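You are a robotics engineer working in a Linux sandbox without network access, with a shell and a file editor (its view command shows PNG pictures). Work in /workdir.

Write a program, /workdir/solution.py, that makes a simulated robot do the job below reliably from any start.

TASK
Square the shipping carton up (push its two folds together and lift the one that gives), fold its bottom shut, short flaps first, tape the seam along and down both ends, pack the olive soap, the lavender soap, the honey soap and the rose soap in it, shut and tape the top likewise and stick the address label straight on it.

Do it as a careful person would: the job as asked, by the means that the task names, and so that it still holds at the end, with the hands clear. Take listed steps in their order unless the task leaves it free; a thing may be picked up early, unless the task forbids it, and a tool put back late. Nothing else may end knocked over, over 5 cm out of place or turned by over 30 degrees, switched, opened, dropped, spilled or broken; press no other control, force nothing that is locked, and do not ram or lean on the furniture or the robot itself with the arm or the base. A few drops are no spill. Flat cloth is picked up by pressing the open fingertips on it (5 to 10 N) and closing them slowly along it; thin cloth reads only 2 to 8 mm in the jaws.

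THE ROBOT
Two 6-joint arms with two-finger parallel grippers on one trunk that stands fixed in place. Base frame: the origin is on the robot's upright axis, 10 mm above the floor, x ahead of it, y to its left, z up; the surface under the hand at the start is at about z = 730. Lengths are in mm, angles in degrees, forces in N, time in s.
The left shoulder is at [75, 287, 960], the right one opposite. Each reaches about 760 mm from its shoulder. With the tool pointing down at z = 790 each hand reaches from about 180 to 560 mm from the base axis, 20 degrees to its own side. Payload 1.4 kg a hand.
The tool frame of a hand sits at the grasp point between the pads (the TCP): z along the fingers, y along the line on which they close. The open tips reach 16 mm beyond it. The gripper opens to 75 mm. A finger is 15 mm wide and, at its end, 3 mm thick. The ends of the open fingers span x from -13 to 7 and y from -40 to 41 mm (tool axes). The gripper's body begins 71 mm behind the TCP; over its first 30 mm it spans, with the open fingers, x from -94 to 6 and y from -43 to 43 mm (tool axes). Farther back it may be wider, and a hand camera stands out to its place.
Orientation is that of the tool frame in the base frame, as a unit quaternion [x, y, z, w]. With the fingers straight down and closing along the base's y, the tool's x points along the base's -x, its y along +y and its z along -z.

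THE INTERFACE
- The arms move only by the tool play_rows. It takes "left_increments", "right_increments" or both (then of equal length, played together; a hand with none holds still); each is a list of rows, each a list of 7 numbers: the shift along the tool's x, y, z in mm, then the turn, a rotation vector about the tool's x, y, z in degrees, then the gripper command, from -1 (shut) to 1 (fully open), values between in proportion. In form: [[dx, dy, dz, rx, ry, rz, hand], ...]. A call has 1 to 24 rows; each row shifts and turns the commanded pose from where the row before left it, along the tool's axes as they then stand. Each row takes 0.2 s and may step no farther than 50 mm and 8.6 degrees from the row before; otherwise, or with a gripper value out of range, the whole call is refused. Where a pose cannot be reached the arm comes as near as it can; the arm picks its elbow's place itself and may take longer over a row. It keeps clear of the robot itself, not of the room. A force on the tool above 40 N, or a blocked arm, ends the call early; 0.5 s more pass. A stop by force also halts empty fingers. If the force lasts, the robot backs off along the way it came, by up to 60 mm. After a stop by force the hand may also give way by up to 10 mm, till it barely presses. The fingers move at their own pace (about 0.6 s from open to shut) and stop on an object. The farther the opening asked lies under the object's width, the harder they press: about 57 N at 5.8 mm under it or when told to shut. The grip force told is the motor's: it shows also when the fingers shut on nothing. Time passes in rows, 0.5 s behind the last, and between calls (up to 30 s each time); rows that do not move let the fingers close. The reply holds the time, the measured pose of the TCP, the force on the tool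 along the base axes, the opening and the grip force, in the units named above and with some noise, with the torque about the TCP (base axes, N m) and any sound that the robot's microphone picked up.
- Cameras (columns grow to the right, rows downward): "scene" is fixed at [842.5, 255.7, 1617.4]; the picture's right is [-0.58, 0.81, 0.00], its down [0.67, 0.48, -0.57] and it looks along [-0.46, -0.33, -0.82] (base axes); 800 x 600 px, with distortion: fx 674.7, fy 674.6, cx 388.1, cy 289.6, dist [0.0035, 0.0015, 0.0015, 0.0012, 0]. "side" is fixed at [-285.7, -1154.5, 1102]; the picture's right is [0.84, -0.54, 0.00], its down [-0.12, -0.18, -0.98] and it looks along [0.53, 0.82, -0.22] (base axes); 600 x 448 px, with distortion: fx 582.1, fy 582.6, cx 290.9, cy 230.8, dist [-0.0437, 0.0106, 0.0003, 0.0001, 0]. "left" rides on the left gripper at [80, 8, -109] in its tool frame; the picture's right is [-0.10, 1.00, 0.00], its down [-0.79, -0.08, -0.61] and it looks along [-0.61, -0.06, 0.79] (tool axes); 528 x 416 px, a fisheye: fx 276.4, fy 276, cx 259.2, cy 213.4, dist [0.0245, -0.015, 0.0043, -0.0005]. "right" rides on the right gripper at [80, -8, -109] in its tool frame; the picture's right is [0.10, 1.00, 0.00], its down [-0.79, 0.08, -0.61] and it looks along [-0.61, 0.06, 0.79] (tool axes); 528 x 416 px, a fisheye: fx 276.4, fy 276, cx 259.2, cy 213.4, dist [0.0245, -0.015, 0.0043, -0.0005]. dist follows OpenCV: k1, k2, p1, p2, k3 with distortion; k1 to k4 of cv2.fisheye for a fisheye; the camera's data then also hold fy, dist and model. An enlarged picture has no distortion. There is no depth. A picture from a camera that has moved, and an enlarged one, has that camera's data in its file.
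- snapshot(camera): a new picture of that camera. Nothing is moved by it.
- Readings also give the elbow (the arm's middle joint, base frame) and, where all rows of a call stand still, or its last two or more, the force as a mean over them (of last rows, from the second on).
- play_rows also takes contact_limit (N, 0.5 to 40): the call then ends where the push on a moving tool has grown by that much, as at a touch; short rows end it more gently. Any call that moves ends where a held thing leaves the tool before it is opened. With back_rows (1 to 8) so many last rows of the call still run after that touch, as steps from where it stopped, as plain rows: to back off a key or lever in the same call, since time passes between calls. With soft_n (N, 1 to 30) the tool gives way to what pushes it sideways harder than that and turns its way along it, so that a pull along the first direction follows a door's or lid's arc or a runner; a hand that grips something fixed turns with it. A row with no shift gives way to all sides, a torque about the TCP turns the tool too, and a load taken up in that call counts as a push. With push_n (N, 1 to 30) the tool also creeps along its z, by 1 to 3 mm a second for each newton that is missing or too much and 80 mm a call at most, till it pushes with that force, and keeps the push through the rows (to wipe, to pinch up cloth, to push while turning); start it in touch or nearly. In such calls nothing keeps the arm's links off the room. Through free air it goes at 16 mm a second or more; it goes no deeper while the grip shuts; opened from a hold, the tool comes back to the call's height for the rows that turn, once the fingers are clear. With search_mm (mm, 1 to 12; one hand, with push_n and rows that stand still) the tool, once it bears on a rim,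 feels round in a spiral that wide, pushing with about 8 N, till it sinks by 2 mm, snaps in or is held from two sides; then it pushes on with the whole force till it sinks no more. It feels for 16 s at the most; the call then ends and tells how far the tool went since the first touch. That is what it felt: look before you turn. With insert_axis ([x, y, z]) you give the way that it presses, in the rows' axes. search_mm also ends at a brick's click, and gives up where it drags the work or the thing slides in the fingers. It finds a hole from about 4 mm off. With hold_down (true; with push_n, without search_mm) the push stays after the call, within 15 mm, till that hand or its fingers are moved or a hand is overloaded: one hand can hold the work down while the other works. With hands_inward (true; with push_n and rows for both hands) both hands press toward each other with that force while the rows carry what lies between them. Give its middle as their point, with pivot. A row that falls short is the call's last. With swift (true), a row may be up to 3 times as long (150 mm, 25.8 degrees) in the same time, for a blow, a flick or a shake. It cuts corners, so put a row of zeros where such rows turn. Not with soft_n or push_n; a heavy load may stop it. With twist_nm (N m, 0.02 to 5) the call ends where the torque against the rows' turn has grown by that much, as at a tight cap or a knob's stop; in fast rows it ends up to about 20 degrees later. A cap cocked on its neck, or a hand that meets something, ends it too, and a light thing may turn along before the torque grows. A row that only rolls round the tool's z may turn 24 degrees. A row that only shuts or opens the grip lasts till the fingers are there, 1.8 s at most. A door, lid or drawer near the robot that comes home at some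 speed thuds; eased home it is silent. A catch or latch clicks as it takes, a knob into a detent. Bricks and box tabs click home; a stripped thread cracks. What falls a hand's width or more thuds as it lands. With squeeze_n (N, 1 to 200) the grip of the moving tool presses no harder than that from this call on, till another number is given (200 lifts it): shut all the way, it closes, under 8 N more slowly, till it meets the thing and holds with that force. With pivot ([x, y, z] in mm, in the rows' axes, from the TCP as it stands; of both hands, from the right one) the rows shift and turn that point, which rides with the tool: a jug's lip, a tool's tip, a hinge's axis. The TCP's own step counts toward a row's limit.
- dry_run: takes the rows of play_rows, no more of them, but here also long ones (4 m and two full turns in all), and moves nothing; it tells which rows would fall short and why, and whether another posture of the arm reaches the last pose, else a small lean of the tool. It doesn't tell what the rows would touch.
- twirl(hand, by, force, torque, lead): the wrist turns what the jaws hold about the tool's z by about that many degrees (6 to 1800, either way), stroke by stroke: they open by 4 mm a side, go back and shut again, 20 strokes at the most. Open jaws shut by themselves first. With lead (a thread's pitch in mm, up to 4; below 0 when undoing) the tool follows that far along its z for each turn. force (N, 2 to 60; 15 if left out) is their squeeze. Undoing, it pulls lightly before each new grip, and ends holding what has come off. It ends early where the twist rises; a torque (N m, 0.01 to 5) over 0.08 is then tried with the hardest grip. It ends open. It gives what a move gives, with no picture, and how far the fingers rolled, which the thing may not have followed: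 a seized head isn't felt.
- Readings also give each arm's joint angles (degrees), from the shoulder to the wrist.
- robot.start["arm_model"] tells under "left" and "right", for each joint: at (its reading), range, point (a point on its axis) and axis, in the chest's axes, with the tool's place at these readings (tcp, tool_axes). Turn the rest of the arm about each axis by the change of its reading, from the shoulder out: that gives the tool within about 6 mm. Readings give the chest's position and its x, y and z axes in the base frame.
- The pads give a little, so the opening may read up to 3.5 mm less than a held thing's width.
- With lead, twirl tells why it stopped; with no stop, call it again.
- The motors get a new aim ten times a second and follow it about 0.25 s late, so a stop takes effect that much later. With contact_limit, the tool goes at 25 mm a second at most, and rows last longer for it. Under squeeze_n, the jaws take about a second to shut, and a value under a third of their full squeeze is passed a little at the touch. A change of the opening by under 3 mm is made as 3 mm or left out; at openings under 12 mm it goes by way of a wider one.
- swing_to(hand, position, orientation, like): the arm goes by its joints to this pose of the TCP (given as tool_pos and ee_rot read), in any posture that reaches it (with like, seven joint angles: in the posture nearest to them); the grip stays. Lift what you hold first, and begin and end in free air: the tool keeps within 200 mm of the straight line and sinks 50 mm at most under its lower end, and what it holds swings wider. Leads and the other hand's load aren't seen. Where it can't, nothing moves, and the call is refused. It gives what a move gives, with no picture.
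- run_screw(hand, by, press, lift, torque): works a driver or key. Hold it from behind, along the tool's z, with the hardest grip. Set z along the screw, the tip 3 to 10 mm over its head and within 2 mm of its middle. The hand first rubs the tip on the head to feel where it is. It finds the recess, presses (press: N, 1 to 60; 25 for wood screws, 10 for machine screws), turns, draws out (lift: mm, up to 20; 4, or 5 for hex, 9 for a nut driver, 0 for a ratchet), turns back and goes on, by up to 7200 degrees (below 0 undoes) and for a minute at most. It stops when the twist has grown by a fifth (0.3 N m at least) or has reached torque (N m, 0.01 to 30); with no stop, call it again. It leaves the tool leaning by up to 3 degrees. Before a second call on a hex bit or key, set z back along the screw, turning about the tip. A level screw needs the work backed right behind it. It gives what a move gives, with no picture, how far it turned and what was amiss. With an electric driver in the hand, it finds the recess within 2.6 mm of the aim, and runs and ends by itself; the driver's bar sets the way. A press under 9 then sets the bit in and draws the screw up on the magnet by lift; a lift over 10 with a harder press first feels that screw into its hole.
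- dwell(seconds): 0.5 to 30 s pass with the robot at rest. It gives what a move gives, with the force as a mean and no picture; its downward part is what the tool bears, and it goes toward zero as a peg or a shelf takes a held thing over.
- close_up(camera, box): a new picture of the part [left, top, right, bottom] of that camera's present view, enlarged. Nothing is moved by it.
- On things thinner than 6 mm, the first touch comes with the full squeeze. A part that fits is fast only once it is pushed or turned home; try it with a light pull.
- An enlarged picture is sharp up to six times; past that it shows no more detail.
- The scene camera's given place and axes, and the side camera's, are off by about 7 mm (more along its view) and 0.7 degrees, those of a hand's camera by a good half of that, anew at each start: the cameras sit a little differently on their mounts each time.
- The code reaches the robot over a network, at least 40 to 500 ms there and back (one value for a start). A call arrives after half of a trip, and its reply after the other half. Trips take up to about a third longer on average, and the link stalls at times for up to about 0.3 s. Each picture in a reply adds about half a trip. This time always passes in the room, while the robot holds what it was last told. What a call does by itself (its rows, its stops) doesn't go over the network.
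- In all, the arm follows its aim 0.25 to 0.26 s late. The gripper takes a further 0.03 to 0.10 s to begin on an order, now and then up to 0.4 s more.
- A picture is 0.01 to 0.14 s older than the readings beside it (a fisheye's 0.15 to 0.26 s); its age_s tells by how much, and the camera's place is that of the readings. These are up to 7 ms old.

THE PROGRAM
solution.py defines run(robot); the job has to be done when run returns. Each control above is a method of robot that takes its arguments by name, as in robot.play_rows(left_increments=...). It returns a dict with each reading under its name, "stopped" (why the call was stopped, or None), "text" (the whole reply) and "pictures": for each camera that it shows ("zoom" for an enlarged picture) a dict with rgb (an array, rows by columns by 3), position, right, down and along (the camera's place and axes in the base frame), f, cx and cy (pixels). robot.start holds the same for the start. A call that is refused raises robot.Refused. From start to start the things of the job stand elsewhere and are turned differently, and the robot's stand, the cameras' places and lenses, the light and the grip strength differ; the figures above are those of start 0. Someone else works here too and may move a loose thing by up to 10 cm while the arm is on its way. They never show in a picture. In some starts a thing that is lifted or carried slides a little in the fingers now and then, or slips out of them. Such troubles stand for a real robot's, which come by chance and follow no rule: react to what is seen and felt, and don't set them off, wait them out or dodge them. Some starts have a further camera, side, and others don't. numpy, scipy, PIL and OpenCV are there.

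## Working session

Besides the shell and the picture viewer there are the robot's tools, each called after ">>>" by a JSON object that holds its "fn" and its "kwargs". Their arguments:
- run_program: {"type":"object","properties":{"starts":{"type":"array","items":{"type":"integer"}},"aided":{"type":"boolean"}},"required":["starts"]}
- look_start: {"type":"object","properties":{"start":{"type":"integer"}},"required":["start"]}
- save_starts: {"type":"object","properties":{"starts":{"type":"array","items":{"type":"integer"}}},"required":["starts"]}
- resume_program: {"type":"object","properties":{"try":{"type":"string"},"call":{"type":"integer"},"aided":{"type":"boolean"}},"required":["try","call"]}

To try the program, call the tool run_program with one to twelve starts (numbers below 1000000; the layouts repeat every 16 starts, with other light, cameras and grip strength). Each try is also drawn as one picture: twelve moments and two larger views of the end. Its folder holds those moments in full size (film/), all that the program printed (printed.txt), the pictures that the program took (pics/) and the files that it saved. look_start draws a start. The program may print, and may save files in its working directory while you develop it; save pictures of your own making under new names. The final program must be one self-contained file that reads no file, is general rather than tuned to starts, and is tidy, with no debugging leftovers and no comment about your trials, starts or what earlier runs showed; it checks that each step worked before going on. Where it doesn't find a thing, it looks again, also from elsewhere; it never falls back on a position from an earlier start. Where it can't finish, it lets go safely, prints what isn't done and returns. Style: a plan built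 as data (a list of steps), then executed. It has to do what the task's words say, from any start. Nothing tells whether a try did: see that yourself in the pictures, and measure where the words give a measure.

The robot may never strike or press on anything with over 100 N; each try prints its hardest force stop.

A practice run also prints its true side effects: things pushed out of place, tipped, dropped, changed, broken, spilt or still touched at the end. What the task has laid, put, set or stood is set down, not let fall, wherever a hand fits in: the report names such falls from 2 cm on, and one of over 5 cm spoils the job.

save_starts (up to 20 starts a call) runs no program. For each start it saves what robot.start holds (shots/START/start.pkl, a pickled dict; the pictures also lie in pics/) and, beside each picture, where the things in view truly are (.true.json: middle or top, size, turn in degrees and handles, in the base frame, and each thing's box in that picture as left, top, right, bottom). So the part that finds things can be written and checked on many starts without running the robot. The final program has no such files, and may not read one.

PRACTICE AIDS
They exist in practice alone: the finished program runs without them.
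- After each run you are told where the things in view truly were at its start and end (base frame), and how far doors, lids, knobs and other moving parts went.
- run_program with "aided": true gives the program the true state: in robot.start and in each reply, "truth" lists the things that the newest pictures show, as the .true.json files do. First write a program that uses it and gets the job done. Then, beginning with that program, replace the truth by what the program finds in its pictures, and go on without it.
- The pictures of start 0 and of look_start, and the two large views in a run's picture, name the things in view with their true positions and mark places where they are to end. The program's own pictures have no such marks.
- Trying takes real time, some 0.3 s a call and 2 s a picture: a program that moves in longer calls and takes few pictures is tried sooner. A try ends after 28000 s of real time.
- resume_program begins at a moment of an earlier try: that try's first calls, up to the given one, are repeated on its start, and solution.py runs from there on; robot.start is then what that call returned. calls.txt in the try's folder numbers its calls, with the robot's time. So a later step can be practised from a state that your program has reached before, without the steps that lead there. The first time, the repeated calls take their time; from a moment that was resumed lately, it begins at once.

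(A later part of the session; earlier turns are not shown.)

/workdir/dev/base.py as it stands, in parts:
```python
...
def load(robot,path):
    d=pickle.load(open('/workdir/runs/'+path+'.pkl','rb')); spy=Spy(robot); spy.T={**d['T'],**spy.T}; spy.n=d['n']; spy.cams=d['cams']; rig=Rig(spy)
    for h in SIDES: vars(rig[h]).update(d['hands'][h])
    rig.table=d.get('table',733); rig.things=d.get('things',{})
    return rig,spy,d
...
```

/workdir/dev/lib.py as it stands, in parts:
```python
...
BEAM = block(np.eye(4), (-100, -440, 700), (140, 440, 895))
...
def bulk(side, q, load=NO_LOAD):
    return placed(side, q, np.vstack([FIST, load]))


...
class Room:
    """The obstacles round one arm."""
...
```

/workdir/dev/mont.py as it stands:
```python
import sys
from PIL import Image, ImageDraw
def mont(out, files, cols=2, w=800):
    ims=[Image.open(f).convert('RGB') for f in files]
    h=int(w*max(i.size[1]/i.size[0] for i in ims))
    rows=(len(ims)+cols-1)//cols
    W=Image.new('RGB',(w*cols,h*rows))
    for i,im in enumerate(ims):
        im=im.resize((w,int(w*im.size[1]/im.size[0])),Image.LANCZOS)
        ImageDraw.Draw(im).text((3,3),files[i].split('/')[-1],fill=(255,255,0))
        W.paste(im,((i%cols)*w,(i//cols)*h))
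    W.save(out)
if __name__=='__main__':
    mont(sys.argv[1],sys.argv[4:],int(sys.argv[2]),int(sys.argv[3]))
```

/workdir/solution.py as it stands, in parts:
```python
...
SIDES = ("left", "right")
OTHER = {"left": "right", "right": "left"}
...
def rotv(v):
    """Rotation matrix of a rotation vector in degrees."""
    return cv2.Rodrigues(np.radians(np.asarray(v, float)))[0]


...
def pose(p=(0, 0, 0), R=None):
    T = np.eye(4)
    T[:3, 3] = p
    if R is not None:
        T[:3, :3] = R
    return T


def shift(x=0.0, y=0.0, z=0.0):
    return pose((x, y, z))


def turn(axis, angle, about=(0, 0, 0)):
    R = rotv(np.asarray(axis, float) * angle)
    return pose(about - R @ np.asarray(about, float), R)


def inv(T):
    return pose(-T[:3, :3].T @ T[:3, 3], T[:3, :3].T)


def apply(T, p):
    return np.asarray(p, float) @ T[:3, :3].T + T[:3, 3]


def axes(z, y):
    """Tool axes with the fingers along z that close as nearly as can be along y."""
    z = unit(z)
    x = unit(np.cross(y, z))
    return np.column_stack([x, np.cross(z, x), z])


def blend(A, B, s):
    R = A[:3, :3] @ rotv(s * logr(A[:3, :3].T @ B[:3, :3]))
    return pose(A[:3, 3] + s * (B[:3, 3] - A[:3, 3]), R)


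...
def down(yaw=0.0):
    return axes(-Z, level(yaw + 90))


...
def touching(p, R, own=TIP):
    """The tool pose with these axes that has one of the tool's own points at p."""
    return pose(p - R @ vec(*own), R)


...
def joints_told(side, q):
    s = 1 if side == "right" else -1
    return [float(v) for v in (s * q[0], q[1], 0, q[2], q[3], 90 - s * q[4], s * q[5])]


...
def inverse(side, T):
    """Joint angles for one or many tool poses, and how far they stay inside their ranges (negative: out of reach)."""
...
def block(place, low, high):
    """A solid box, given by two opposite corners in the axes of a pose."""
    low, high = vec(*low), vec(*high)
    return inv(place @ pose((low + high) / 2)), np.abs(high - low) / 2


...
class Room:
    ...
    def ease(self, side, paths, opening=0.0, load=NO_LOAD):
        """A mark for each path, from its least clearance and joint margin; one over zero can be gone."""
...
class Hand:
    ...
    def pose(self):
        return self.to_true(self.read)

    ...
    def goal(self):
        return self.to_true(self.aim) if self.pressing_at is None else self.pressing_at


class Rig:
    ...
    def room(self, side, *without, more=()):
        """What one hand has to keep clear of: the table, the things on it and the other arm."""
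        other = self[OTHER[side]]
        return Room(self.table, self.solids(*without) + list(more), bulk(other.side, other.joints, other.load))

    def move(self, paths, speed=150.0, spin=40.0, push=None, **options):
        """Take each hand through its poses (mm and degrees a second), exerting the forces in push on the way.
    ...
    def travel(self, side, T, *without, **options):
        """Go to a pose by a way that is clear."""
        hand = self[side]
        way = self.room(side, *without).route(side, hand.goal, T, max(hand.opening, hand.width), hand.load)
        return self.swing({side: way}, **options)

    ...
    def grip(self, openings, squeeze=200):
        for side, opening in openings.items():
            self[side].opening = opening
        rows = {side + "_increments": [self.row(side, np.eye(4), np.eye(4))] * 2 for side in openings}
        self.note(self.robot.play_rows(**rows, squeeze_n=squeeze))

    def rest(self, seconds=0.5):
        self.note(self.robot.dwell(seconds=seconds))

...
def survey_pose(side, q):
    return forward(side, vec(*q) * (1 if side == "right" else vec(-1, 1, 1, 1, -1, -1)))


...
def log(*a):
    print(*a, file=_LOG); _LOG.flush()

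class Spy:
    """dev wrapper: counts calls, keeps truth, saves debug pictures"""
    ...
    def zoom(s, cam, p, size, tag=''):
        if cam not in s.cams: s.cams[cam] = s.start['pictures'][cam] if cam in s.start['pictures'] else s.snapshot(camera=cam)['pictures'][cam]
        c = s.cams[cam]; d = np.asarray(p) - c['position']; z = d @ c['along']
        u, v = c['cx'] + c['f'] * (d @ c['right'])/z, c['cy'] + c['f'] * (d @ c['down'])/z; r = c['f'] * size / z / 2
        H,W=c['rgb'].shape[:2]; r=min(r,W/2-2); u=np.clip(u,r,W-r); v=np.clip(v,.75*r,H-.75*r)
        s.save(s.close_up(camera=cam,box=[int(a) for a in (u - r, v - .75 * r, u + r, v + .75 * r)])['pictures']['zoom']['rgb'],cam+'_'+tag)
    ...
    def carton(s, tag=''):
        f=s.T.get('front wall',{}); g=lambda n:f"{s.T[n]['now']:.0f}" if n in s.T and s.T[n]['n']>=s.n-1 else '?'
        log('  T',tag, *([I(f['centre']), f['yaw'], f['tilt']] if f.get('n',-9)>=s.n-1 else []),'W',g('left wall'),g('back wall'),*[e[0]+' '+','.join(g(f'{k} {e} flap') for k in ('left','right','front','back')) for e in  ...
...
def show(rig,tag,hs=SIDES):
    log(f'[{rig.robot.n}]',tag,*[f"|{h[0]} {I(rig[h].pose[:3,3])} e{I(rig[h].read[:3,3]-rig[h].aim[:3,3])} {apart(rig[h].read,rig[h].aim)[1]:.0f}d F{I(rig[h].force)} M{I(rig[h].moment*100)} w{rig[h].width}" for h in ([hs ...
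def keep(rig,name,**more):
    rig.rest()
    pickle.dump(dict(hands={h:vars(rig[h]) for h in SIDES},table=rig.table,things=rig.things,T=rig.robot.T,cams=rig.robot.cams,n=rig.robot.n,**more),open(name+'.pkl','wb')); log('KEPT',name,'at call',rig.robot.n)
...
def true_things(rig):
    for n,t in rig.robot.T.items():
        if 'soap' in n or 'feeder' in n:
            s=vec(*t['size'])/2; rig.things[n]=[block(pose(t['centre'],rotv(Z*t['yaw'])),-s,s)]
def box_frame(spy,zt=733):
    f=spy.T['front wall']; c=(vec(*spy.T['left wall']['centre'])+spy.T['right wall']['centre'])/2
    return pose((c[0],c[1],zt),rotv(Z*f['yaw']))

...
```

```bash
cd /workdir && cat dev/base.py dev/mk.sh dev/last.sh dev/u.py dev/exp.py
```

```text
import pickle, time, os, sys, traceback
np.set_printoptions(precision=1, suppress=True, linewidth=200)
_LOG = open('log.txt', 'w') if not os.environ.get('OFFLINE') else sys.stdout
def log(*a):
    print(*a, file=_LOG); _LOG.flush()

class Spy:
    """dev wrapper: counts calls, keeps truth, saves debug pictures"""
    def __init__(s, robot):
        s.r=robot; s.start=robot.start; s.Refused=robot.Refused; s.n=0; s.T={}; s.k=0; s.cams={}; s.see(robot.start)
    def see(s,r):
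        for t in r.get('truth',[]): s.T[t['name'].replace('shipping carton','').strip() or 'front wall']=dict(t,n=s.n)
    def __getattr__(s,name):
        def call(**kw):
            s.n+=1; r=getattr(s.r,name)(**kw); s.see(r)
            if name in('play_rows','dwell'):
                extra=[l for l in r['text'].split('\n') if not l.startswith(('left_','right_','chest','time_s','left joints','right joints'))]
                if extra: log(f'  [{s.n}]',' / '.join(extra).replace('the force on the tool changed by as much as was asked','touch').split('; the commanded pose')[0][:150])
            return r
        return call
    def zoom(s, cam, p, size, tag=''):
        if cam not in s.cams: s.cams[cam] = s.start['pictures'][cam] if cam in s.start['pictures'] else s.snapshot(camera=cam)['pictures'][cam]
        c = s.cams[cam]; d = np.asarray(p) - c['position']; z = d @ c['along']
        u, v = c['cx'] + c['f'] * (d @ c['right'])/z, c['cy'] + c['f'] * (d @ c['down'])/z; r = c['f'] * size / z / 2
        H,W=c['rgb'].shape[:2]; r=min(r,W/2-2); u=np.clip(u,r,W-r); v=np.clip(v,.75*r,H-.75*r)
        s.save(s.close_up(camera=cam,box=[int(a) for a in (u - r, v - .75 * r, u + r, v + .75 * r)])['pictures']['zoom']['rgb'],cam+'_'+tag)
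    def save(s,rgb,tag):
        cv2.imwrite(f'{s.k:03d}_{tag}.png',rgb[...,::-1]); s.k+=1
    def carton(s, tag=''):
        f=s.T.get('front wall',{}); g=lambda n:f"{s.T[n]['now']:.0f}" if n in s.T and s.T[n]['n']>=s.n-1 else '?'
        log('  T',tag, *([I(f['centre']), f['yaw'], f['tilt']] if f.get('n',-9)>=s.n-1 else []),'W',g('left wall'),g('back wall'),*[e[0]+' '+','.join(g(f'{k} {e} flap') for k in ('left','right','front','back')) for e in ('bottom','top')])
def I(v): return ','.join(str(int(round(a))) for a in v)
def show(rig,tag,hs=SIDES):
    log(f'[{rig.robot.n}]',tag,*[f"|{h[0]} {I(rig[h].pose[:3,3])} e{I(rig[h].read[:3,3]-rig[h].aim[:3,3])} {apart(rig[h].read,rig[h].aim)[1]:.0f}d F{I(rig[h].force)} M{I(rig[h].moment*100)} w{rig[h].width}" for h in ([hs] if isinstance(hs,str) else hs)])
def keep(rig,name,**more):
    rig.rest()
    pickle.dump(dict(hands={h:vars(rig[h]) for h in SIDES},table=rig.table,things=rig.things,T=rig.robot.T,cams=rig.robot.cams,n=rig.robot.n,**more),open(name+'.pkl','wb')); log('KEPT',name,'at call',rig.robot.n)
def load(robot,path):
    d=pickle.load(open('/workdir/runs/'+path+'.pkl','rb')); spy=Spy(robot); spy.T={**d['T'],**spy.T}; spy.n=d['n']; spy.cams=d['cams']; rig=Rig(spy)
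    for h in SIDES: vars(rig[h]).update(d['hands'][h])
    rig.table=d.get('table',733); rig.things=d.get('things',{})
    return rig,spy,d
tip=touching
def true_things(rig):
    for n,t in rig.robot.T.items():
        if 'soap' in n or 'feeder' in n:
            s=vec(*t['size'])/2; rig.things[n]=[block(pose(t['centre'],rotv(Z*t['yaw'])),-s,s)]
def box_frame(spy,zt=733):
    f=spy.T['front wall']; c=(vec(*spy.T['left wall']['centre'])+spy.T['right wall']['centre'])/2
    return pose((c[0],c[1],zt),rotv(Z*f['yaw']))
#!/bin/bash
cd /workdir; cat $(LC_ALL=C ls src/*.py) dev/base.py "$@" > solution.py; python3 -m py_compile solution.py; cat $(LC_ALL=C ls src/*.py) > dev/lib.py
#!/bin/bash
# usage: last.sh [cols width] : prints log of last run and makes montage dev/m.png of saved pictures
cd /workdir; D=$(ls -d runs/* | sort -t/ -k2 -n | tail -1); echo $D; cut -c1-260 $D/log.txt
if [ -n "$1" ]; then python3 dev/mont.py dev/m.png $1 $2 $(ls $D/[0-9]*${3}*.png); fi
import sys,os; sys.path.insert(0,'/workdir/dev')
from lib import *
import pickle,glob
np.set_printoptions(precision=1,suppress=True,linewidth=200)
def views(path):
    out=[]
    for d in pickle.load(open(path,'rb')):
        v=View.__new__(View); vars(v).update(d); out.append(v)
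    return out
def plan_view(v,F,xr,yr,z,res=0.5,grid=20):
    xs=np.arange(xr[0],xr[1],res); ys=np.arange(yr[1],yr[0],-res)
    G=np.stack([*np.meshgrid(xs,ys),np.full((len(ys),len(xs)),float(z))],-1)
    im=v.sample(apply(F,G))[...,::-1].copy(); o=im.copy()
    if grid:
        for x in range(int(np.ceil(xr[0]/grid))*grid,xr[1],grid):
            u=int(round((x-xr[0])/res)); cv2.line(o,(u,0),(u,9999),(0,255,0) if x else (0,255,255)); cv2.putText(im,str(x),(u+1,10),0,.33,(255,255,255))
        for y in range(int(np.ceil(yr[0]/grid))*grid,yr[1],grid):
            u=int(round((yr[1]-y)/res)); cv2.line(o,(0,u),(9999,u),(0,255,0) if y else (0,255,255)); cv2.putText(im,str(y),(1,u-1),0,.33,(255,255,255))
    return cv2.addWeighted(im,.75,o,.25,0)

def pinch(rig,h,P):
    rig[h].opening=40; rig.travel(h,P[0]); rig.move({h:P[1]},speed=80); rig.grip({h:0})
def unpinch(rig,h):
    rig.grip({h:30}); rig.move({h:rig[h].goal@shift(0,0,-50)})
def fold(rig,h,P):
    rig[h].opening=0; rig.travel(h,P[0]); rig.move({h:P[1:8]},speed=60); see(rig,'half',h); rig.move({h:P[8:]},speed=60)
def see(rig,t,h=SIDES): rig.rest(); show(rig,t,h); rig.robot.zoom('scene',(400,-90,910),450); rig.robot.carton()
def ready(rig,h): rig.travel(h,survey_pose(h,(0,-10,110,65,0,0)))
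def run(robot):
    rig,spy,d=load(robot,'017_start7/up'); L,R=rig['left'],rig['right']; true_things(rig)
    B=pose((393,-60,733),rotv(Z*-84)); H=166.5; A=[0,0,0,0]
    def upd(): rig.things['carton']=carton_solids(B,H,A)
    ch=lambda h,P,o=0:rig.room(h,'carton').choose(h,P,'x',o,dislike=np.linspace(0,3,len(P)))
    upd(); rig.move({'left':shift(-30,30,40)@L.pose})
    N=flap_frame(B,3,H); toward=-N[:3,0]
    for k,h in ((0,'right'),(2,'left')):
        o=OTHER[h]; F=flap_frame(B,k,H); s=np.sign(N[:3,1]@F[:3,0])
        if k: unpinch(rig,h); ready(rig,h)
        pinch(rig,o,ch(o,pinch_paths(N,(s*70,))))
        fold(rig,h,ch(h,corner_paths(F,114,toward))); see(rig,'f1')
        rig.move({h:pose(Z*130-F[:3,0]*30)@rig[h].goal}); A[k]=90; upd()
    ready(rig,'left'); unpinch(rig,'right'); see(rig,'free')
    keep(rig,'short')
```

View /workdir/start0/pics/000_scene.png

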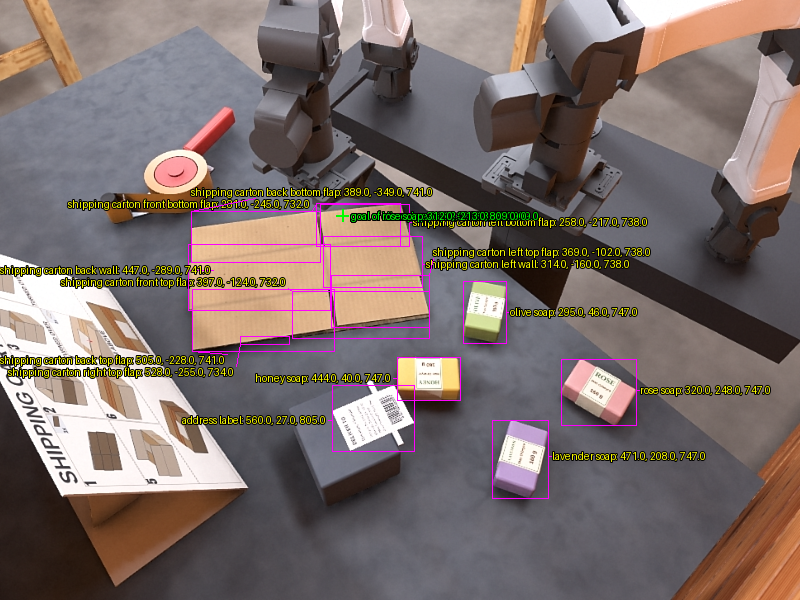

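```bash
cd /workdir && ls runs && ls runs/022_start7 && cat runs/022_start7/log.txt | cut -c1-220 && python3 -c "
import json;d=json.load(open('shots/7/pics/000_scene.true.json'));
for t in (d if isinstance(d,list) else d['things']): print(json.dumps(t)[:330])"
```

```text
002_start1
003_start1
004_start2
004_start4
005_start7
006_start7
007_start7
008_start7
009_start7
010_start7
011_start7
012_start7
013_start7
014_start7
015_start7
016_start7
017_start7
018_start7
019_start7
020_start7
021_start7
022_start7
023_start7
000_scene_.png
001_scene_.png
calls.txt
film
film.png
log.txt
pics
printed.txt
solution.py
[211] half |r 405,-143,951 e4,-6,-2 3d F3,-4,4 M10,8,-2 w0.0
  T  336,-42,858 -59.0 91 W 65 115 b 3,16,-0,-5 t 1,0,0,?
[215] f1 |l 380,69,958 e-2,17,0 5d F1,4,1 M17,-36,-22 w2.5 |r 420,-119,906 e21,2,15 6d F2,-8,29 M27,75,2 w0.0
  T  351,-15,853 -50.0 89 W 57 123 b 4,18,-10,-8 t 1,0,-13,?
{"name": "shipping carton", "centre": [412.0, -76.0, 735.0], "size": [220.0, 91.0, 4.0], "yaw": -89.0, "tilt": 0, "foot_top_z": [733.0, 737.0]}
{"name": "olive soap", "centre": [323.0, 152.0, 750.0], "size": [88.0, 53.0, 33.0], "yaw": 177.0, "tilt": 0, "foot_top_z": [733.0, 766.0], "box": [226, 248, 284, 286]}
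{"name": "shipping carton inside", "top": [372.0, -76.0, 812.0], "size": [208.0, 138.0], "yaw": -89.0}
{"name": "lavender soap", "centre": [348.0, 287.0, 750.0], "size": [88.0, 53.0, 33.0], "yaw": -26.0, "tilt": 0, "foot_top_z": [733.0, 766.0], "box": [240, 210, 289, 241]}
{"name": "honey soap", "centre": [444.0, 115.0, 750.0], "size": [88.0, 53.0, 33.0], "yaw": -3.0, "tilt": 0, "foot_top_z": [733.0, 766.0], "box": [303, 251, 361, 289]}
{"name": "rose soap", "centre": [493.0, 283.0, 750.0], "size": [88.0, 53.0, 33.0], "yaw": -161.0, "tilt": 0, "foot_top_z": [733.0, 766.0], "box": [313, 196, 367, 234]}
{"name": "address label", "centre": [551.0, 151.0, 808.0], "size": [60.0, 90.0, 0.0], "yaw": -89.0, "tilt": 0, "foot_top_z": [808.0, 809.0], "box": [359, 207, 421, 233]}
{"name": "shipping carton left bottom flap", "centre": [331.0, -42.0, 742.0], "handles": [[302.0, -66.0, 743.0]], "moves": "turns", "axis": [0.02, -1.0, 0.03], "pivot": [369.0, -41.0, 742.0], "now": 0.0, "shut_open": [90.0, 0.0], "box": [244, 313, 312, 385]}
{"name": "shipping carton front bottom flap", "centre": [328.0, -77.0, 735.0], "handles": [[298.0, -42.0, 735.0]], "moves": "turns", "axis": [-0.02, 1.0, 0.0], "pivot": [366.0, -77.0, 735.0], "now": 0.0, "shut_open": [90.0, 0.0], "box": [242, 323, 309, 427]}
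{"name": "shipping carton left wall", "centre": [411.0, -41.0, 742.0], "moves": "turns", "axis": [-1.0, -0.02, 0.0], "pivot": [412.0, -116.0, 743.0], "now": 2.0, "shut_open": [90.0, 0.0], "box": [293, 303, 372, 375]}
{"name": "shipping carton back bottom flap", "centre": [330.0, -227.0, 744.0], "handles": [[301.0, -263.0, 744.0]], "moves": "turns", "axis": [0.02, -1.0, 0.0], "pivot": [368.0, -226.0, 744.0], "now": 0.0, "shut_open": [90.0, 0.0], "box": [254, 377, 345, 527]}
{"name": "shipping carton left top flap", "centre": [491.0, -39.0, 742.0], "handles": [[521.0, -39.0, 742.0]], "moves": "turns", "axis": [-0.02, 1.0, -0.03], "pivot": [453.0, -40.0, 742.0], "now": 0.0, "shut_open": [90.0, 0.0], "box": [348, 296, 424, 364]}
{"name": "label feeder", "centre": [589.0, 152.0, 771.0], "size": [120.0, 118.0, 75.0], "yaw": -89.0, "tilt": 0, "foot_top_z": [733.0, 808.0], "box": [370, 196, 457, 276]}
{"name": "shipping carton back wall", "centre": [414.0, -226.0, 744.0], "moves": "turns", "axis": [-1.0, -0.02, 0.0], "pivot": [416.0, -336.0, 742.0], "now": 178.0, "shut_open": [90.0, 0.0], "box": [309, 363, 426, 514]}
{"name": "shipping carton front top flap", "centre": [496.0, -74.0, 735.0], "handles": [[525.0, -74.0, 735.0]], "moves": "turns", "axis": [0.02, -1.0, 0.0], "pivot": [457.0, -75.0, 735.0], "now": 0.0, "shut_open": [90.0, 0.0], "box": [376, 298, 425, 365]}
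{"name": "shipping carton right bottom flap", "centre": [335.0, -262.0, 738.0], "handles": [[305.0, -239.0, 737.0]], "moves": "turns", "axis": [-0.02, 1.0, -0.03], "pivot": [373.0, -261.0, 738.0], "now": -0.0, "shut_open": [90.0, 0.0], "box": [281, 511, 346, 529]}
```

```bash
cd /workdir && cat dev/map.py && python3 dev/map.py && ls -la dev/*.png
```

```text
import sys; sys.path.insert(0,'/workdir/src')
from a_kin import *
import pickle
tiles=[]
for i in range(16):
    d=pickle.load(open(f'/workdir/shots/{i}/start.pkl','rb')); p=d['pictures']['scene']
    xs=np.arange(1000,0,-3.333); ys=np.arange(500,-833,-3.333)
    G=np.stack([*np.meshgrid(xs,ys,indexing='ij'),np.full((len(xs),len(ys)),740.)],-1)-p['position']
    z=G@p['along']; u=p['cx']+p['f']*(G@p['right'])/z; v=p['cy']+p['f']*(G@p['down'])/z
    im=cv2.remap(p['rgb'],u.astype('f'),v.astype('f'),cv2.INTER_LINEAR)[:300,:400,::-1].copy()
    for x in (200,400,600,800): cv2.line(im,(0,int((1000-x)*.3)),(400,int((1000-x)*.3)),(0,160,0))
    for y in (300,0,-300,-600): cv2.line(im,(int((500-y)*.3),0),(int((500-y)*.3),300),(0,160,0) if y else (0,255,255))
    cv2.putText(im,str(i),(5,20),0,.7,(255,255,255),2)
    tiles.append(im)
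cv2.imwrite('/workdir/dev/m.png',np.vstack([np.hstack(tiles[k:k+4]) for k in range(0,16,4)]))
-rw-r--r-- 1 agent agent 2439122 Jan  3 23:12 dev/all0.png
-rw-r--r-- 1 agent agent 2404385 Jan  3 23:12 dev/all1.png
-rw-r--r-- 1 agent agent 2464716 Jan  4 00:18 dev/m.png
-rw-r--r-- 1 agent agent 1182336 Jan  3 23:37 dev/m2.png
```

View /workdir/dev/m.png

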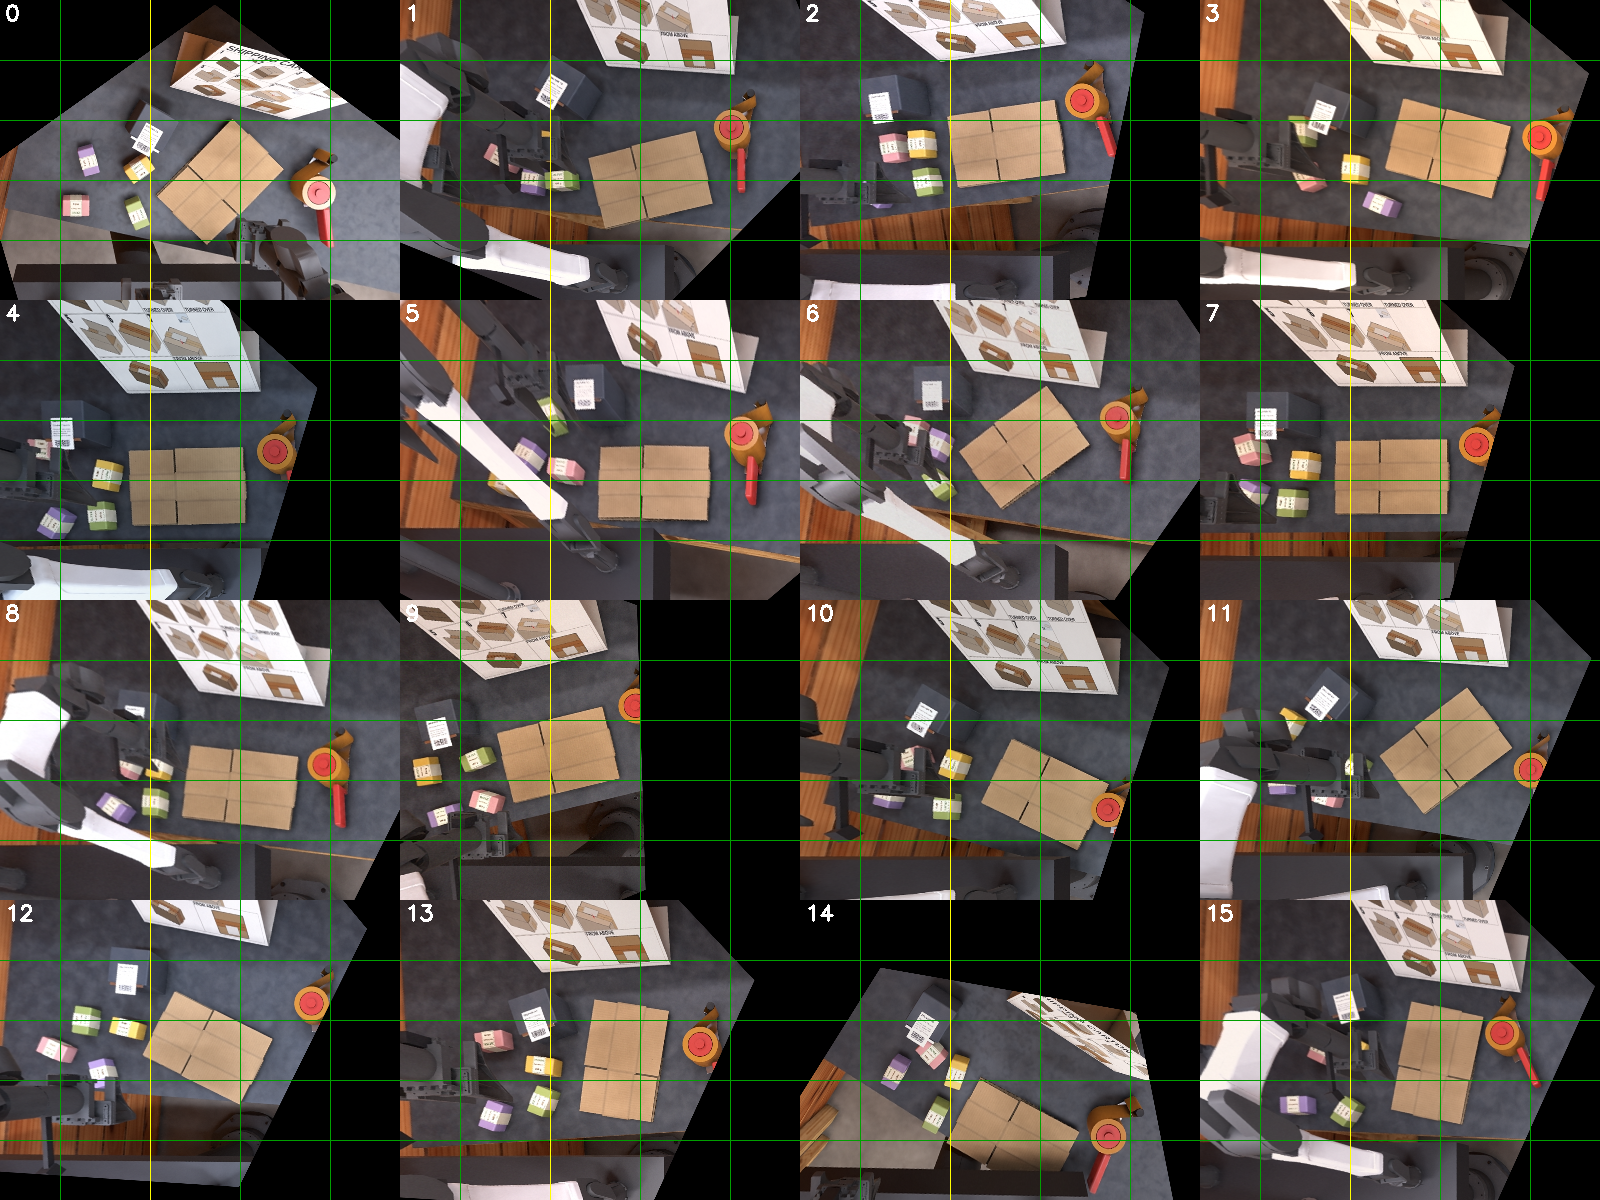

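```bash
cd /workdir && cat > dev/fake.py <<'EOF'
"""offline dry run of solution.py: perfect tracking, no pictures.  usage: fake.py run/pkl"""
import os,sys,pickle; os.environ['OFFLINE']='1'; os.chdir('/tmp'); sys.path.insert(0,'/workdir')
import solution as S, numpy as np
class Fake:
    class Refused(Exception): pass
    def __init__(s,d):
        s.T={h:d['hands'][h]['aim'].copy() for h in S.SIDES}; s.w={h:d['hands'][h]['width'] for h in S.SIDES}; s.t=0; s.start=s.r()
    def r(s):
        o=dict(stopped=None,text='time_s',pictures={},time_s=s.t)
        for h in S.SIDES:
            o.update({h+'_joint angles':S.joints_told(h,S.inverse(h,s.T[h])[0]),h+'_tool_pos':s.T[h][:3,3].copy(),h+'_wrist_force':[0,0,0],h+'_moment':[0,0,0],h+'_gripper_width':s.w[h]})
        return o
    def play_rows(s,**k):
        for h in S.SIDES:
            for r in k.get(h+'_increments',[]):
                s.T[h]=s.T[h]@S.pose(r[:3],S.rotv(r[3:6])); s.w[h]=round((r[6]+1)*37.5,1); n=len(k[h+'_increments'])
        s.t+=.2*n+.5; return s.r()
    def dwell(s,seconds): s.t+=seconds; return s.r()
S.Spy.zoom=lambda *a,**k:None; S.Spy.carton=lambda *a,**k:None; S.OFFLINE=True
f=Fake(pickle.load(open('/workdir/runs/'+sys.argv[1]+'.pkl','rb'))); S.run(f); print('robot s',round(f.t))
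EOF
cat > src/f_flaps.py <<'EOF'


# ---------------------------------------------------------------- the standing carton and its flaps
# Its frame lies on the table under its middle, x along the seam. Flaps 0 to 3 stand at +x, +y, -x and -y.

def flap_frame(box, k, rim):
    """The middle of a flap's crease, x inward and z up; rim is the height of the long flaps' creases."""
    return box @ turn(Z, 180 + 90 * k) @ (shift(-75, 0, rim) if k % 2 else shift(-110, 0, rim - 4))


def carton_solids(box, rim, angles):
    return [block(box, (-114, -79, 0), (114, 79, rim))] + [
        block(flap_frame(box, k, rim) @ turn(Y, angle), (-6, -half, 0), (2, half, 75))
        for k, (angle, half) in enumerate(zip(angles, (72, 107) * 2))]


def pinch_paths(flap, places=(0,), tilts=(0, 15, -15, 30, -30)):
    """Ways down onto the top edge of an upright flap, to take it by its faces."""
    return [[touching(apply(flap, (-2, y, 75)), axes(-Z, s * flap[:3, 0]) @ rotv(Y * tilt), (-6, 0, depth))
             for depth in (45, -10)] for tilt in tilts for s in (1, -1) for y in places]


def leaning(frame, ahead, aside, roll):
    """Tool axes that point down, but for angles toward a frame's x and y."""
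    return frame[:3, :3] @ rotv(X * aside) @ rotv(Y * -ahead) @ down(roll)


def fold_paths(flap, end, places, attitudes, reach=58):
    """Ways for the shut fingertips to fold an upright flap inward to an angle."""
    paths = []
    for attitude in attitudes:
        R = leaning(flap, *attitude)
        for y in places:
            arc = [touching(apply(flap @ turn(Y, a), (-7, y, reach)), R) for a in np.linspace(-20, end, 13)]
            paths.append([shift(0, 0, 45) @ arc[0]] + arc)
    return paths
EOF
cat > dev/exp.py <<'EOF'

import itertools
def pinch(rig,h,P):
    rig[h].opening=40; rig.travel(h,P[0]); rig.move({h:P[1]},speed=80); rig.grip({h:0})
def unpinch(rig,h):
    rig.grip({h:30}); rig.move({h:rig[h].goal@shift(0,0,-50)})
def fold(rig,h,P):
    rig[h].opening=0; rig.travel(h,P[0]); rig.move({h:P[1:8]},speed=60); see(rig,'half',h); rig.move({h:P[8:]},speed=60)
def see(rig,t,h=SIDES): rig.rest(); show(rig,t,h); rig.robot.zoom('scene',(400,-90,910),450); rig.robot.carton()
def ready(rig,h): rig.travel(h,survey_pose(h,(0,-10,110,65,0,0)))
def ch(rig,h,P,o=0,more=(),names=None):
    m=rig.room(h,'carton',more=more).ease(h,P,o); i=np.where(m<1,m-99,m-np.linspace(0,3,len(P))).argmax(); log('  choose',i,names[i] if names else '',round(m[i],1),(m>1).sum(),'of',len(m)); assert m[i]>0
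    return np.array(P[i])
def run(robot):
    rig,spy,d=load(robot,'017_start7/up'); L,R=rig['left'],rig['right']; true_things(rig)
    B=pose((393,-60,733),rotv(Z*-84)); H=166.5; A=[0,0,0,0]
    def upd(): rig.things['carton']=carton_solids(B,H,A)
    upd(); rig.grip({'left':0}); rig.move({'left':shift(-30,10,0)@L.pose},speed=60); B=shift(-30,10,0)@B; unpinch(rig,'left'); see(rig,'free')
    if not globals().get('OFFLINE'): B=box_frame(spy)
    upd(); B1=pose((410,-90,733)); way=[blend(B,B1,s)@inv(B) for s in np.linspace(0,1,8)[1:]]
    P=ch(rig,'left',[p+[W@p[1] for W in way] for p in pinch_paths(flap_frame(B,1,H),(-50,),(0,15,-15,30,-30,40,-40))])
    pinch(rig,'left',P); rig.move({'left':P[2:]},speed=80); B=B1; upd(); see(rig,'turned'); keep(rig,'held')
    S=carton_solids(B,H,A); at=list(itertools.product((25,10,0),(0,10,-10,20,-20),(0,90,-90,180,45,-45,135,-135)))
    for k,y in ((0,-50),(2,-20)):
        F=flap_frame(B,k,H); P=ch(rig,'right',fold_paths(F,114,(y,),at),more=[S[2],S[4]],names=at)
        fold(rig,'right',P); see(rig,'f')
        rig.move({'right':pose(Z*130)@R.goal}); A[k]=90; upd()
    see(rig,'short'); keep(rig,'short')
EOF
dev/mk.sh dev/exp.py && python3 dev/fake.py 017_start7/up
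```

```text
[209] free |l 417,-11,1008 e0,0,0 0d F0,0,0 M0,0,0 w30.0 |r 406,-290,992 e0,0,0 0d F0,0,0 M0,0,0 w74.9
  choose 13  26.9 2 of 14
[214] turned |l 362,-13,963 e0,0,0 0d F0,0,0 M0,0,0 w0.0 |r 406,-290,992 e0,0,0 0d F0,0,0 M0,0,0 w74.9
KEPT held at call 215
  choose 113 (0, -20, 90) -30.9 0 of 120Traceback (most recent call last):
  File "/workdir/dev/fake.py", line 20, in <module>
    f=Fake(pickle.load(open('/workdir/runs/'+sys.argv[1]+'.pkl','rb'))); S.run(f); print('robot s',round(f.t))
                                                                         ~~~~~^^^
  File "/workdir/solution.py", line 815, in run
    F=flap_frame(B,k,H); P=ch(rig,'right',fold_paths(F,114,(y,),at),more=[S[2],S[4]],names=at)
                           ~~^^^^^^^^^^^^^^^^^^^^^^^^^^^^^^^^^^^^^^^^^^^^^^^^^^^^^^^^^^^^^^^^^
  File "/workdir/solution.py", line 802, in ch
    m=rig.room(h,'carton',more=more).ease(h,P,o); i=np.where(m<1,m-99,m-np.linspace(0,3,len(P))).argmax(); log('  choose',i,names[i] if names else '',round(m[i],1),(m>1).sum(),'of',len(m)); assert m[i]>0
                                                                                                                                                                                                     ^^^^^^
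AssertionError
```

```bash
cd /workdir && cat > dev/t.py <<'EOF'
from u import *
import itertools
B=pose((410,-90,733)); H=166.5; S=carton_solids(B,H,[0]*4)
at=list(itertools.product((25,10,0,-10),(0,10,-10,20,-20),(0,90,-90,180,45,-45,135,-135)))
for y in (-50,-85):
  for i,p in enumerate(pinch_paths(flap_frame(B,1,H),(y,),(0,20,-20,40,-40))):
    q,m=inverse('left',p[1])
    if m<3: continue
    out=[]
    for k,yy in ((0,-50),(2,-30)):
        P=fold_paths(flap_frame(B,k,H),114,(yy,),at)
        e=Room(733,[BEAM,S[2],S[4]],bulk('left',q)).ease('right',P); e0=Room(733,[BEAM,S[2],S[4]]).ease('right',P)
        out+=[at[e.argmax()],round(e.max()),round(e0.max())]
    print(y,i,p[1][:3,2],p[1][:3,0],round(m),*out)
EOF
cd dev && python3 t.py
```

```text
-50 5 [ 0.3 -0.  -0.9] [-0.9  0.  -0.3] 21 (-10, -20, 90) -1 -1 (25, 10, 135) 3 19
-50 9 [ 0.6 -0.  -0.8] [-0.8  0.  -0.6] 44 (-10, -20, 90) -1 -1 (0, 10, 0) 2 19
-85 5 [ 0.3 -0.  -0.9] [-0.9  0.  -0.3] 23 (-10, -20, 90) -1 -1 (25, 20, 135) 1 19
-85 9 [ 0.6 -0.  -0.8] [-0.8  0.  -0.6] 42 (-10, -20, 90) -1 -1 (0, 10, 0) 2 19
```

```bash
cd /workdir && python3 - <<'EOF'
s=open('dev/exp.py').read()
i=s.index('def run(robot)')
open('dev/help.py','w').write(s[:i])
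open('dev/exp.py','w').write('''def run(robot):
    rig,spy,d=load(robot,'017_start7/up'); L,R=rig['left'],rig['right']; true_things(rig)
    B=pose((393,-60,733),rotv(Z*-84)); H=166.5; A=[0,0,0,0]
    def upd(): rig.things['carton']=carton_solids(B,H,A)
    upd(); rig.grip({'left':0}); rig.move({'left':shift(-20,10,0)@L.pose},speed=60); B=shift(-20,10,0)@B; unpinch(rig,'left'); see(rig,'free')
    if not globals().get('OFFLINE'): B=box_frame(spy)
    upd(); ready(rig,'left'); S=carton_solids(B,H,A); at=list(itertools.product((25,35,10),(0,10,-10,20,-20),(0,90,-90,180,45,-45,135,-135)))
    for k,h,s in ((2,'left',1),(0,'right',-1)):
        o=OTHER[h]
        if not k: unpinch(rig,h); ready(rig,h)
        pinch(rig,o,ch(rig,o,pinch_paths(flap_frame(B,1,H),(s*65,),(20,-20,30,-30))))
        F=flap_frame(B,k,H); P=ch(rig,h,fold_paths(F,114,(s*38,),at),more=[S[2],S[4]],names=at)
        fold(rig,h,P); see(rig,'f')
        rig.move({h:pose(Z*130-F[:3,0]*30)@rig[h].goal}); A[k]=90; upd()
    see(rig,'short'); keep(rig,'short',B=B)
''')
EOF
sed -i 's#dev/base.py#dev/base.py dev/help.py#' dev/mk.sh
dev/mk.sh dev/exp.py && python3 dev/fake.py 017_start7/up
```

```text
[209] free |l 427,-11,1008 e0,0,0 0d F0,0,0 M0,0,0 w30.0 |r 406,-290,992 e0,0,0 0d F0,0,0 M0,0,0 w74.9
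  choose 5  9.9 3 of 8
  choose 24 (25, 20, 0) 20.7 7 of 120
[216] half |l 398,32,954 e0,0,0 0d F0,0,0 M0,0,0 w0.0
[218] f |l 399,14,892 e0,0,0 0d F0,0,0 M0,0,0 w0.0 |r 455,-96,969 e0,0,0 0d F0,0,0 M0,0,0 w0.0
  choose 7  22.9 1 of 8
  choose 32 (25, -20, 0) 20.7 11 of 120
[228] half |r 414,-125,954 e0,0,0 0d F0,0,0 M0,0,0 w0.0
[230] f |l 443,23,963 e0,0,0 0d F0,0,0 M0,0,0 w0.0 |r 412,-107,892 e0,0,0 0d F0,0,0 M0,0,0 w0.0
[232] short |l 443,23,963 e0,0,0 0d F0,0,0 M0,0,0 w0.0 |r 415,-137,1022 e0,0,0 0d F0,0,0 M0,0,0 w0.0
KEPT short at call 233
robot s 41
```

>>> {"fn": "resume_program", "kwargs": {"try": "017_start7", "call": 204, "aided": true}}

```text
start 7: the program ran to its end; ended at 375 s after 36 calls; force stops 1, the hardest at 48 N; side effects: so carton back bottom is still touched; picture: runs/024_start7/film.png
truly, at the start (base frame, mm): shipping carton middle [412.0, -76.0, 735.0], turned -89.0 degrees; olive soap middle [323.0, 152.0, 750.0], turned 177.0 degrees; shipping carton inside top [372.0, -76.0, 812.0], turned -89.0 degrees; lavender soap middle [348.0, 287.0, 750.0], turned -26.0 degrees; honey soap middle [444.0, 115.0, 750.0], turned -3.0 degrees; rose soap middle [493.0, 283.0, 750.0], turned -161.0 degrees; address label middle [551.0, 151.0, 808.0], turned -89.0 degrees; shipping carton left bottom flap middle [331.0, -42.0, 742.0], turned to 0.0 degrees (shut 90.0, open 0.0); shipping carton front bottom flap middle [328.0, -77.0, 735.0], turned to 0.0 degrees (shut 90.0, open 0.0); shipping carton left wall middle [411.0, -41.0, 742.0], turned to 2.0 degrees (shut 90.0, open 0.0); shipping carton back bottom flap middle [330.0, -227.0, 744.0], turned to 0.0 degrees (shut 90.0, open 0.0); shipping carton left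 top flap middle [491.0, -39.0, 742.0], turned to 0.0 degrees (shut 90.0, open 0.0); label feeder middle [589.0, 152.0, 771.0], turned -89.0 degrees; shipping carton back wall middle [414.0, -226.0, 744.0], turned to 178.0 degrees (shut 90.0, open 0.0); shipping carton front top flap middle [496.0, -74.0, 735.0], turned to 0.0 degrees (shut 90.0, open 0.0); shipping carton right bottom flap middle [335.0, -262.0, 738.0], turned to -0.0 degrees (shut 90.0, open 0.0)
truly, at the end (base frame, mm): shipping carton middle [307.0, 6.0, 856.0], turned -80.0 degrees; olive soap middle [349.0, 226.0, 750.0], turned 152.0 degrees; shipping carton inside top [383.0, 19.0, 895.0], turned -80.0 degrees; lavender soap middle [348.0, 287.0, 750.0], turned -26.0 degrees; honey soap middle [456.0, 123.0, 750.0], turned -7.0 degrees; rose soap middle [493.0, 283.0, 750.0], turned -161.0 degrees; address label middle [551.0, 151.0, 808.0], turned -89.0 degrees; shipping carton back bottom flap middle [452.0, -45.0, 939.0], turned to -0.1 degrees (shut 90.0, open 0.0); shipping carton right bottom flap middle [398.0, -128.0, 936.0], turned to 1.4 degrees (shut 90.0, open 0.0); shipping carton left bottom flap middle [361.0, 88.0, 935.0], turned to 5.6 degrees (shut 90.0, open 0.0); shipping carton back wall middle [452.0, -45.0, 855.0], turned to 120.0 degrees (shut 90.0, open 0.0); shipping carton front bottom flap middle [307.0, 7.0, 940.0], turned to -1.5 degrees (shut 90.0, open 0.0); shipping carton left wall middle [362.0, 91.0, 855.0], turned to 60.0 degrees (shut 90.0, open 0.0); shipping carton right wall middle [397.0, -130.0, 856.0], turned to 60.0 degrees (shut 90.0, open 0.0); shipping carton back top flap middle [451.0, -46.0, 772.0], turned to 0.9 degrees (shut 90.0, open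 0.0); shipping carton left top flap middle [361.0, 89.0, 775.0], turned to 1.4 degrees (shut 90.0, open 0.0)
truly, parts that move: shipping carton left bottom flap turns from 90 (shut) to 0 (open) degrees: 0 at the start, 0 to 22.1 on the way, 5.6 at the end; shipping carton front bottom flap turns from 90 (shut) to 0 (open) degrees: 0 at the start, -2.7 to 0 on the way, -1.5 at the end; shipping carton left wall turns from 90 (shut) to 0 (open) degrees: 2 at the start, 2 to 106.7 on the way, 60 at the end; shipping carton back bottom flap turns from 90 (shut) to 0 (open) degrees: 0 at the start, -4.4 to 13.5 on the way, -0.1 at the end; shipping carton left top flap turns from 90 (shut) to 0 (open) degrees: 0 at the start, -0.6 to 1.4 on the way, 1.4 at the end; shipping carton back wall turns from 90 (shut) to 0 (open) degrees: 178 at the start, 73.3 to 178 on the way, 120 at the end; shipping carton front top flap turns from 90 (shut) to 0 (open) degrees: 0 at the start, -1.4 to 0 on the way, -1.3 at the end; shipping carton right bottom flap turns from 90 (shut) to 0 (open) degrees: -0 at the start, -0 to 10.4 on the way, 1.4 at the end
```

```bash
cd /workdir && dev/last.sh 3 480
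```

```text
runs/024_start7
[209] free |l 428,-10,1008 e1,1,-1 1d F-1,1,-1 M1,-1,3 w29.5 |r 403,-289,992 e-2,1,1 1d F-1,0,0 M0,1,-6 w74.9
  T  294,-65,855 -82.0 90 W 92 88 b 0,-0,-0,0 t 1,0,?,-0
  choose 5  7.0 1 of 8
  choose 24 (25, 20, 0) 20.7 8 of 120
[218] half |l 391,46,955 e-1,16,2 4d F-4,9,7 M-23,-1,-4 w0.0
  T  309,-106,855 -81.0 90 W 107 73 b 14,1,-0,-2 t 1,0,?,4
  [220] stops so far: 1, the hardest at 48 N / stopped in row 6 (left hand): the force on the tool passed its limit at 48 N (the readings are from after the s
  [221] stops so far: 1, the hardest at 48 N
[221] f |l 394,47,919 e0,0,0 0d F-4,7,11 M-85,12,-33 w0.0 |r 456,-102,971 e3,-6,2 5d F2,-5,6 M-21,69,18 w3.2
  T  311,-106,855 -85.0 90 W 107 73 b 22,1,-0,-4 t -1,0,?,5
  [223] stops so far: 1, the hardest at 48 N
  [224] stops so far: 1, the hardest at 48 N
  [225] stops so far: 1, the hardest at 48 N
  [226] stops so far: 1, the hardest at 48 N
  choose 7  26.5 2 of 8
  [227] stops so far: 1, the hardest at 48 N
  [228] stops so far: 1, the hardest at 48 N
  [229] stops so far: 1, the hardest at 48 N
  choose 32 (25, -20, 0) 20.5 11 of 120
  [230] stops so far: 1, the hardest at 48 N
  [231] stops so far: 1, the hardest at 48 N
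  [232] stops so far: 1, the hardest at 48 N
[232] half |r 417,-147,960 e5,-21,6 8d F-4,-12,13 M35,4,7 w0.0
  T  307,12,855 -79.0 90 W 58 122 b 8,10,-2,-4 t -1,0,?,2
  [234] stops so far: 1, the hardest at 48 N
  [235] stops so far: 1, the hardest at 48 N
[235] f |l 434,22,956 e-3,-1,-7 2d F0,2,2 M-6,6,14 w2.9 |r 411,-110,896 e0,-2,4 3d F-1,-1,2 M8,-10,1 w0.0
  T  368,84,855 -79.0 90 W 21 159 b 4,2,-3,-1 t ?,-1,-1,2
  [237] stops so far: 1, the hardest at 48 N
  [238] stops so far: 1, the hardest at 48 N
[238] short |l 435,20,956 e-1,-3,-6 1d F-2,2,2 M15,-2,6 w2.5 |r 418,-139,1022 e3,-1,0 3d F-1,0,-1 M-1,-5,-5 w0.0
  T  307,6,856 -80.0 90 W 60 120 b 6,1,-2,-0 t 1,?,-1,1
  [240] stops so far: 1, the hardest at 48 N
KEPT short at call 240
```

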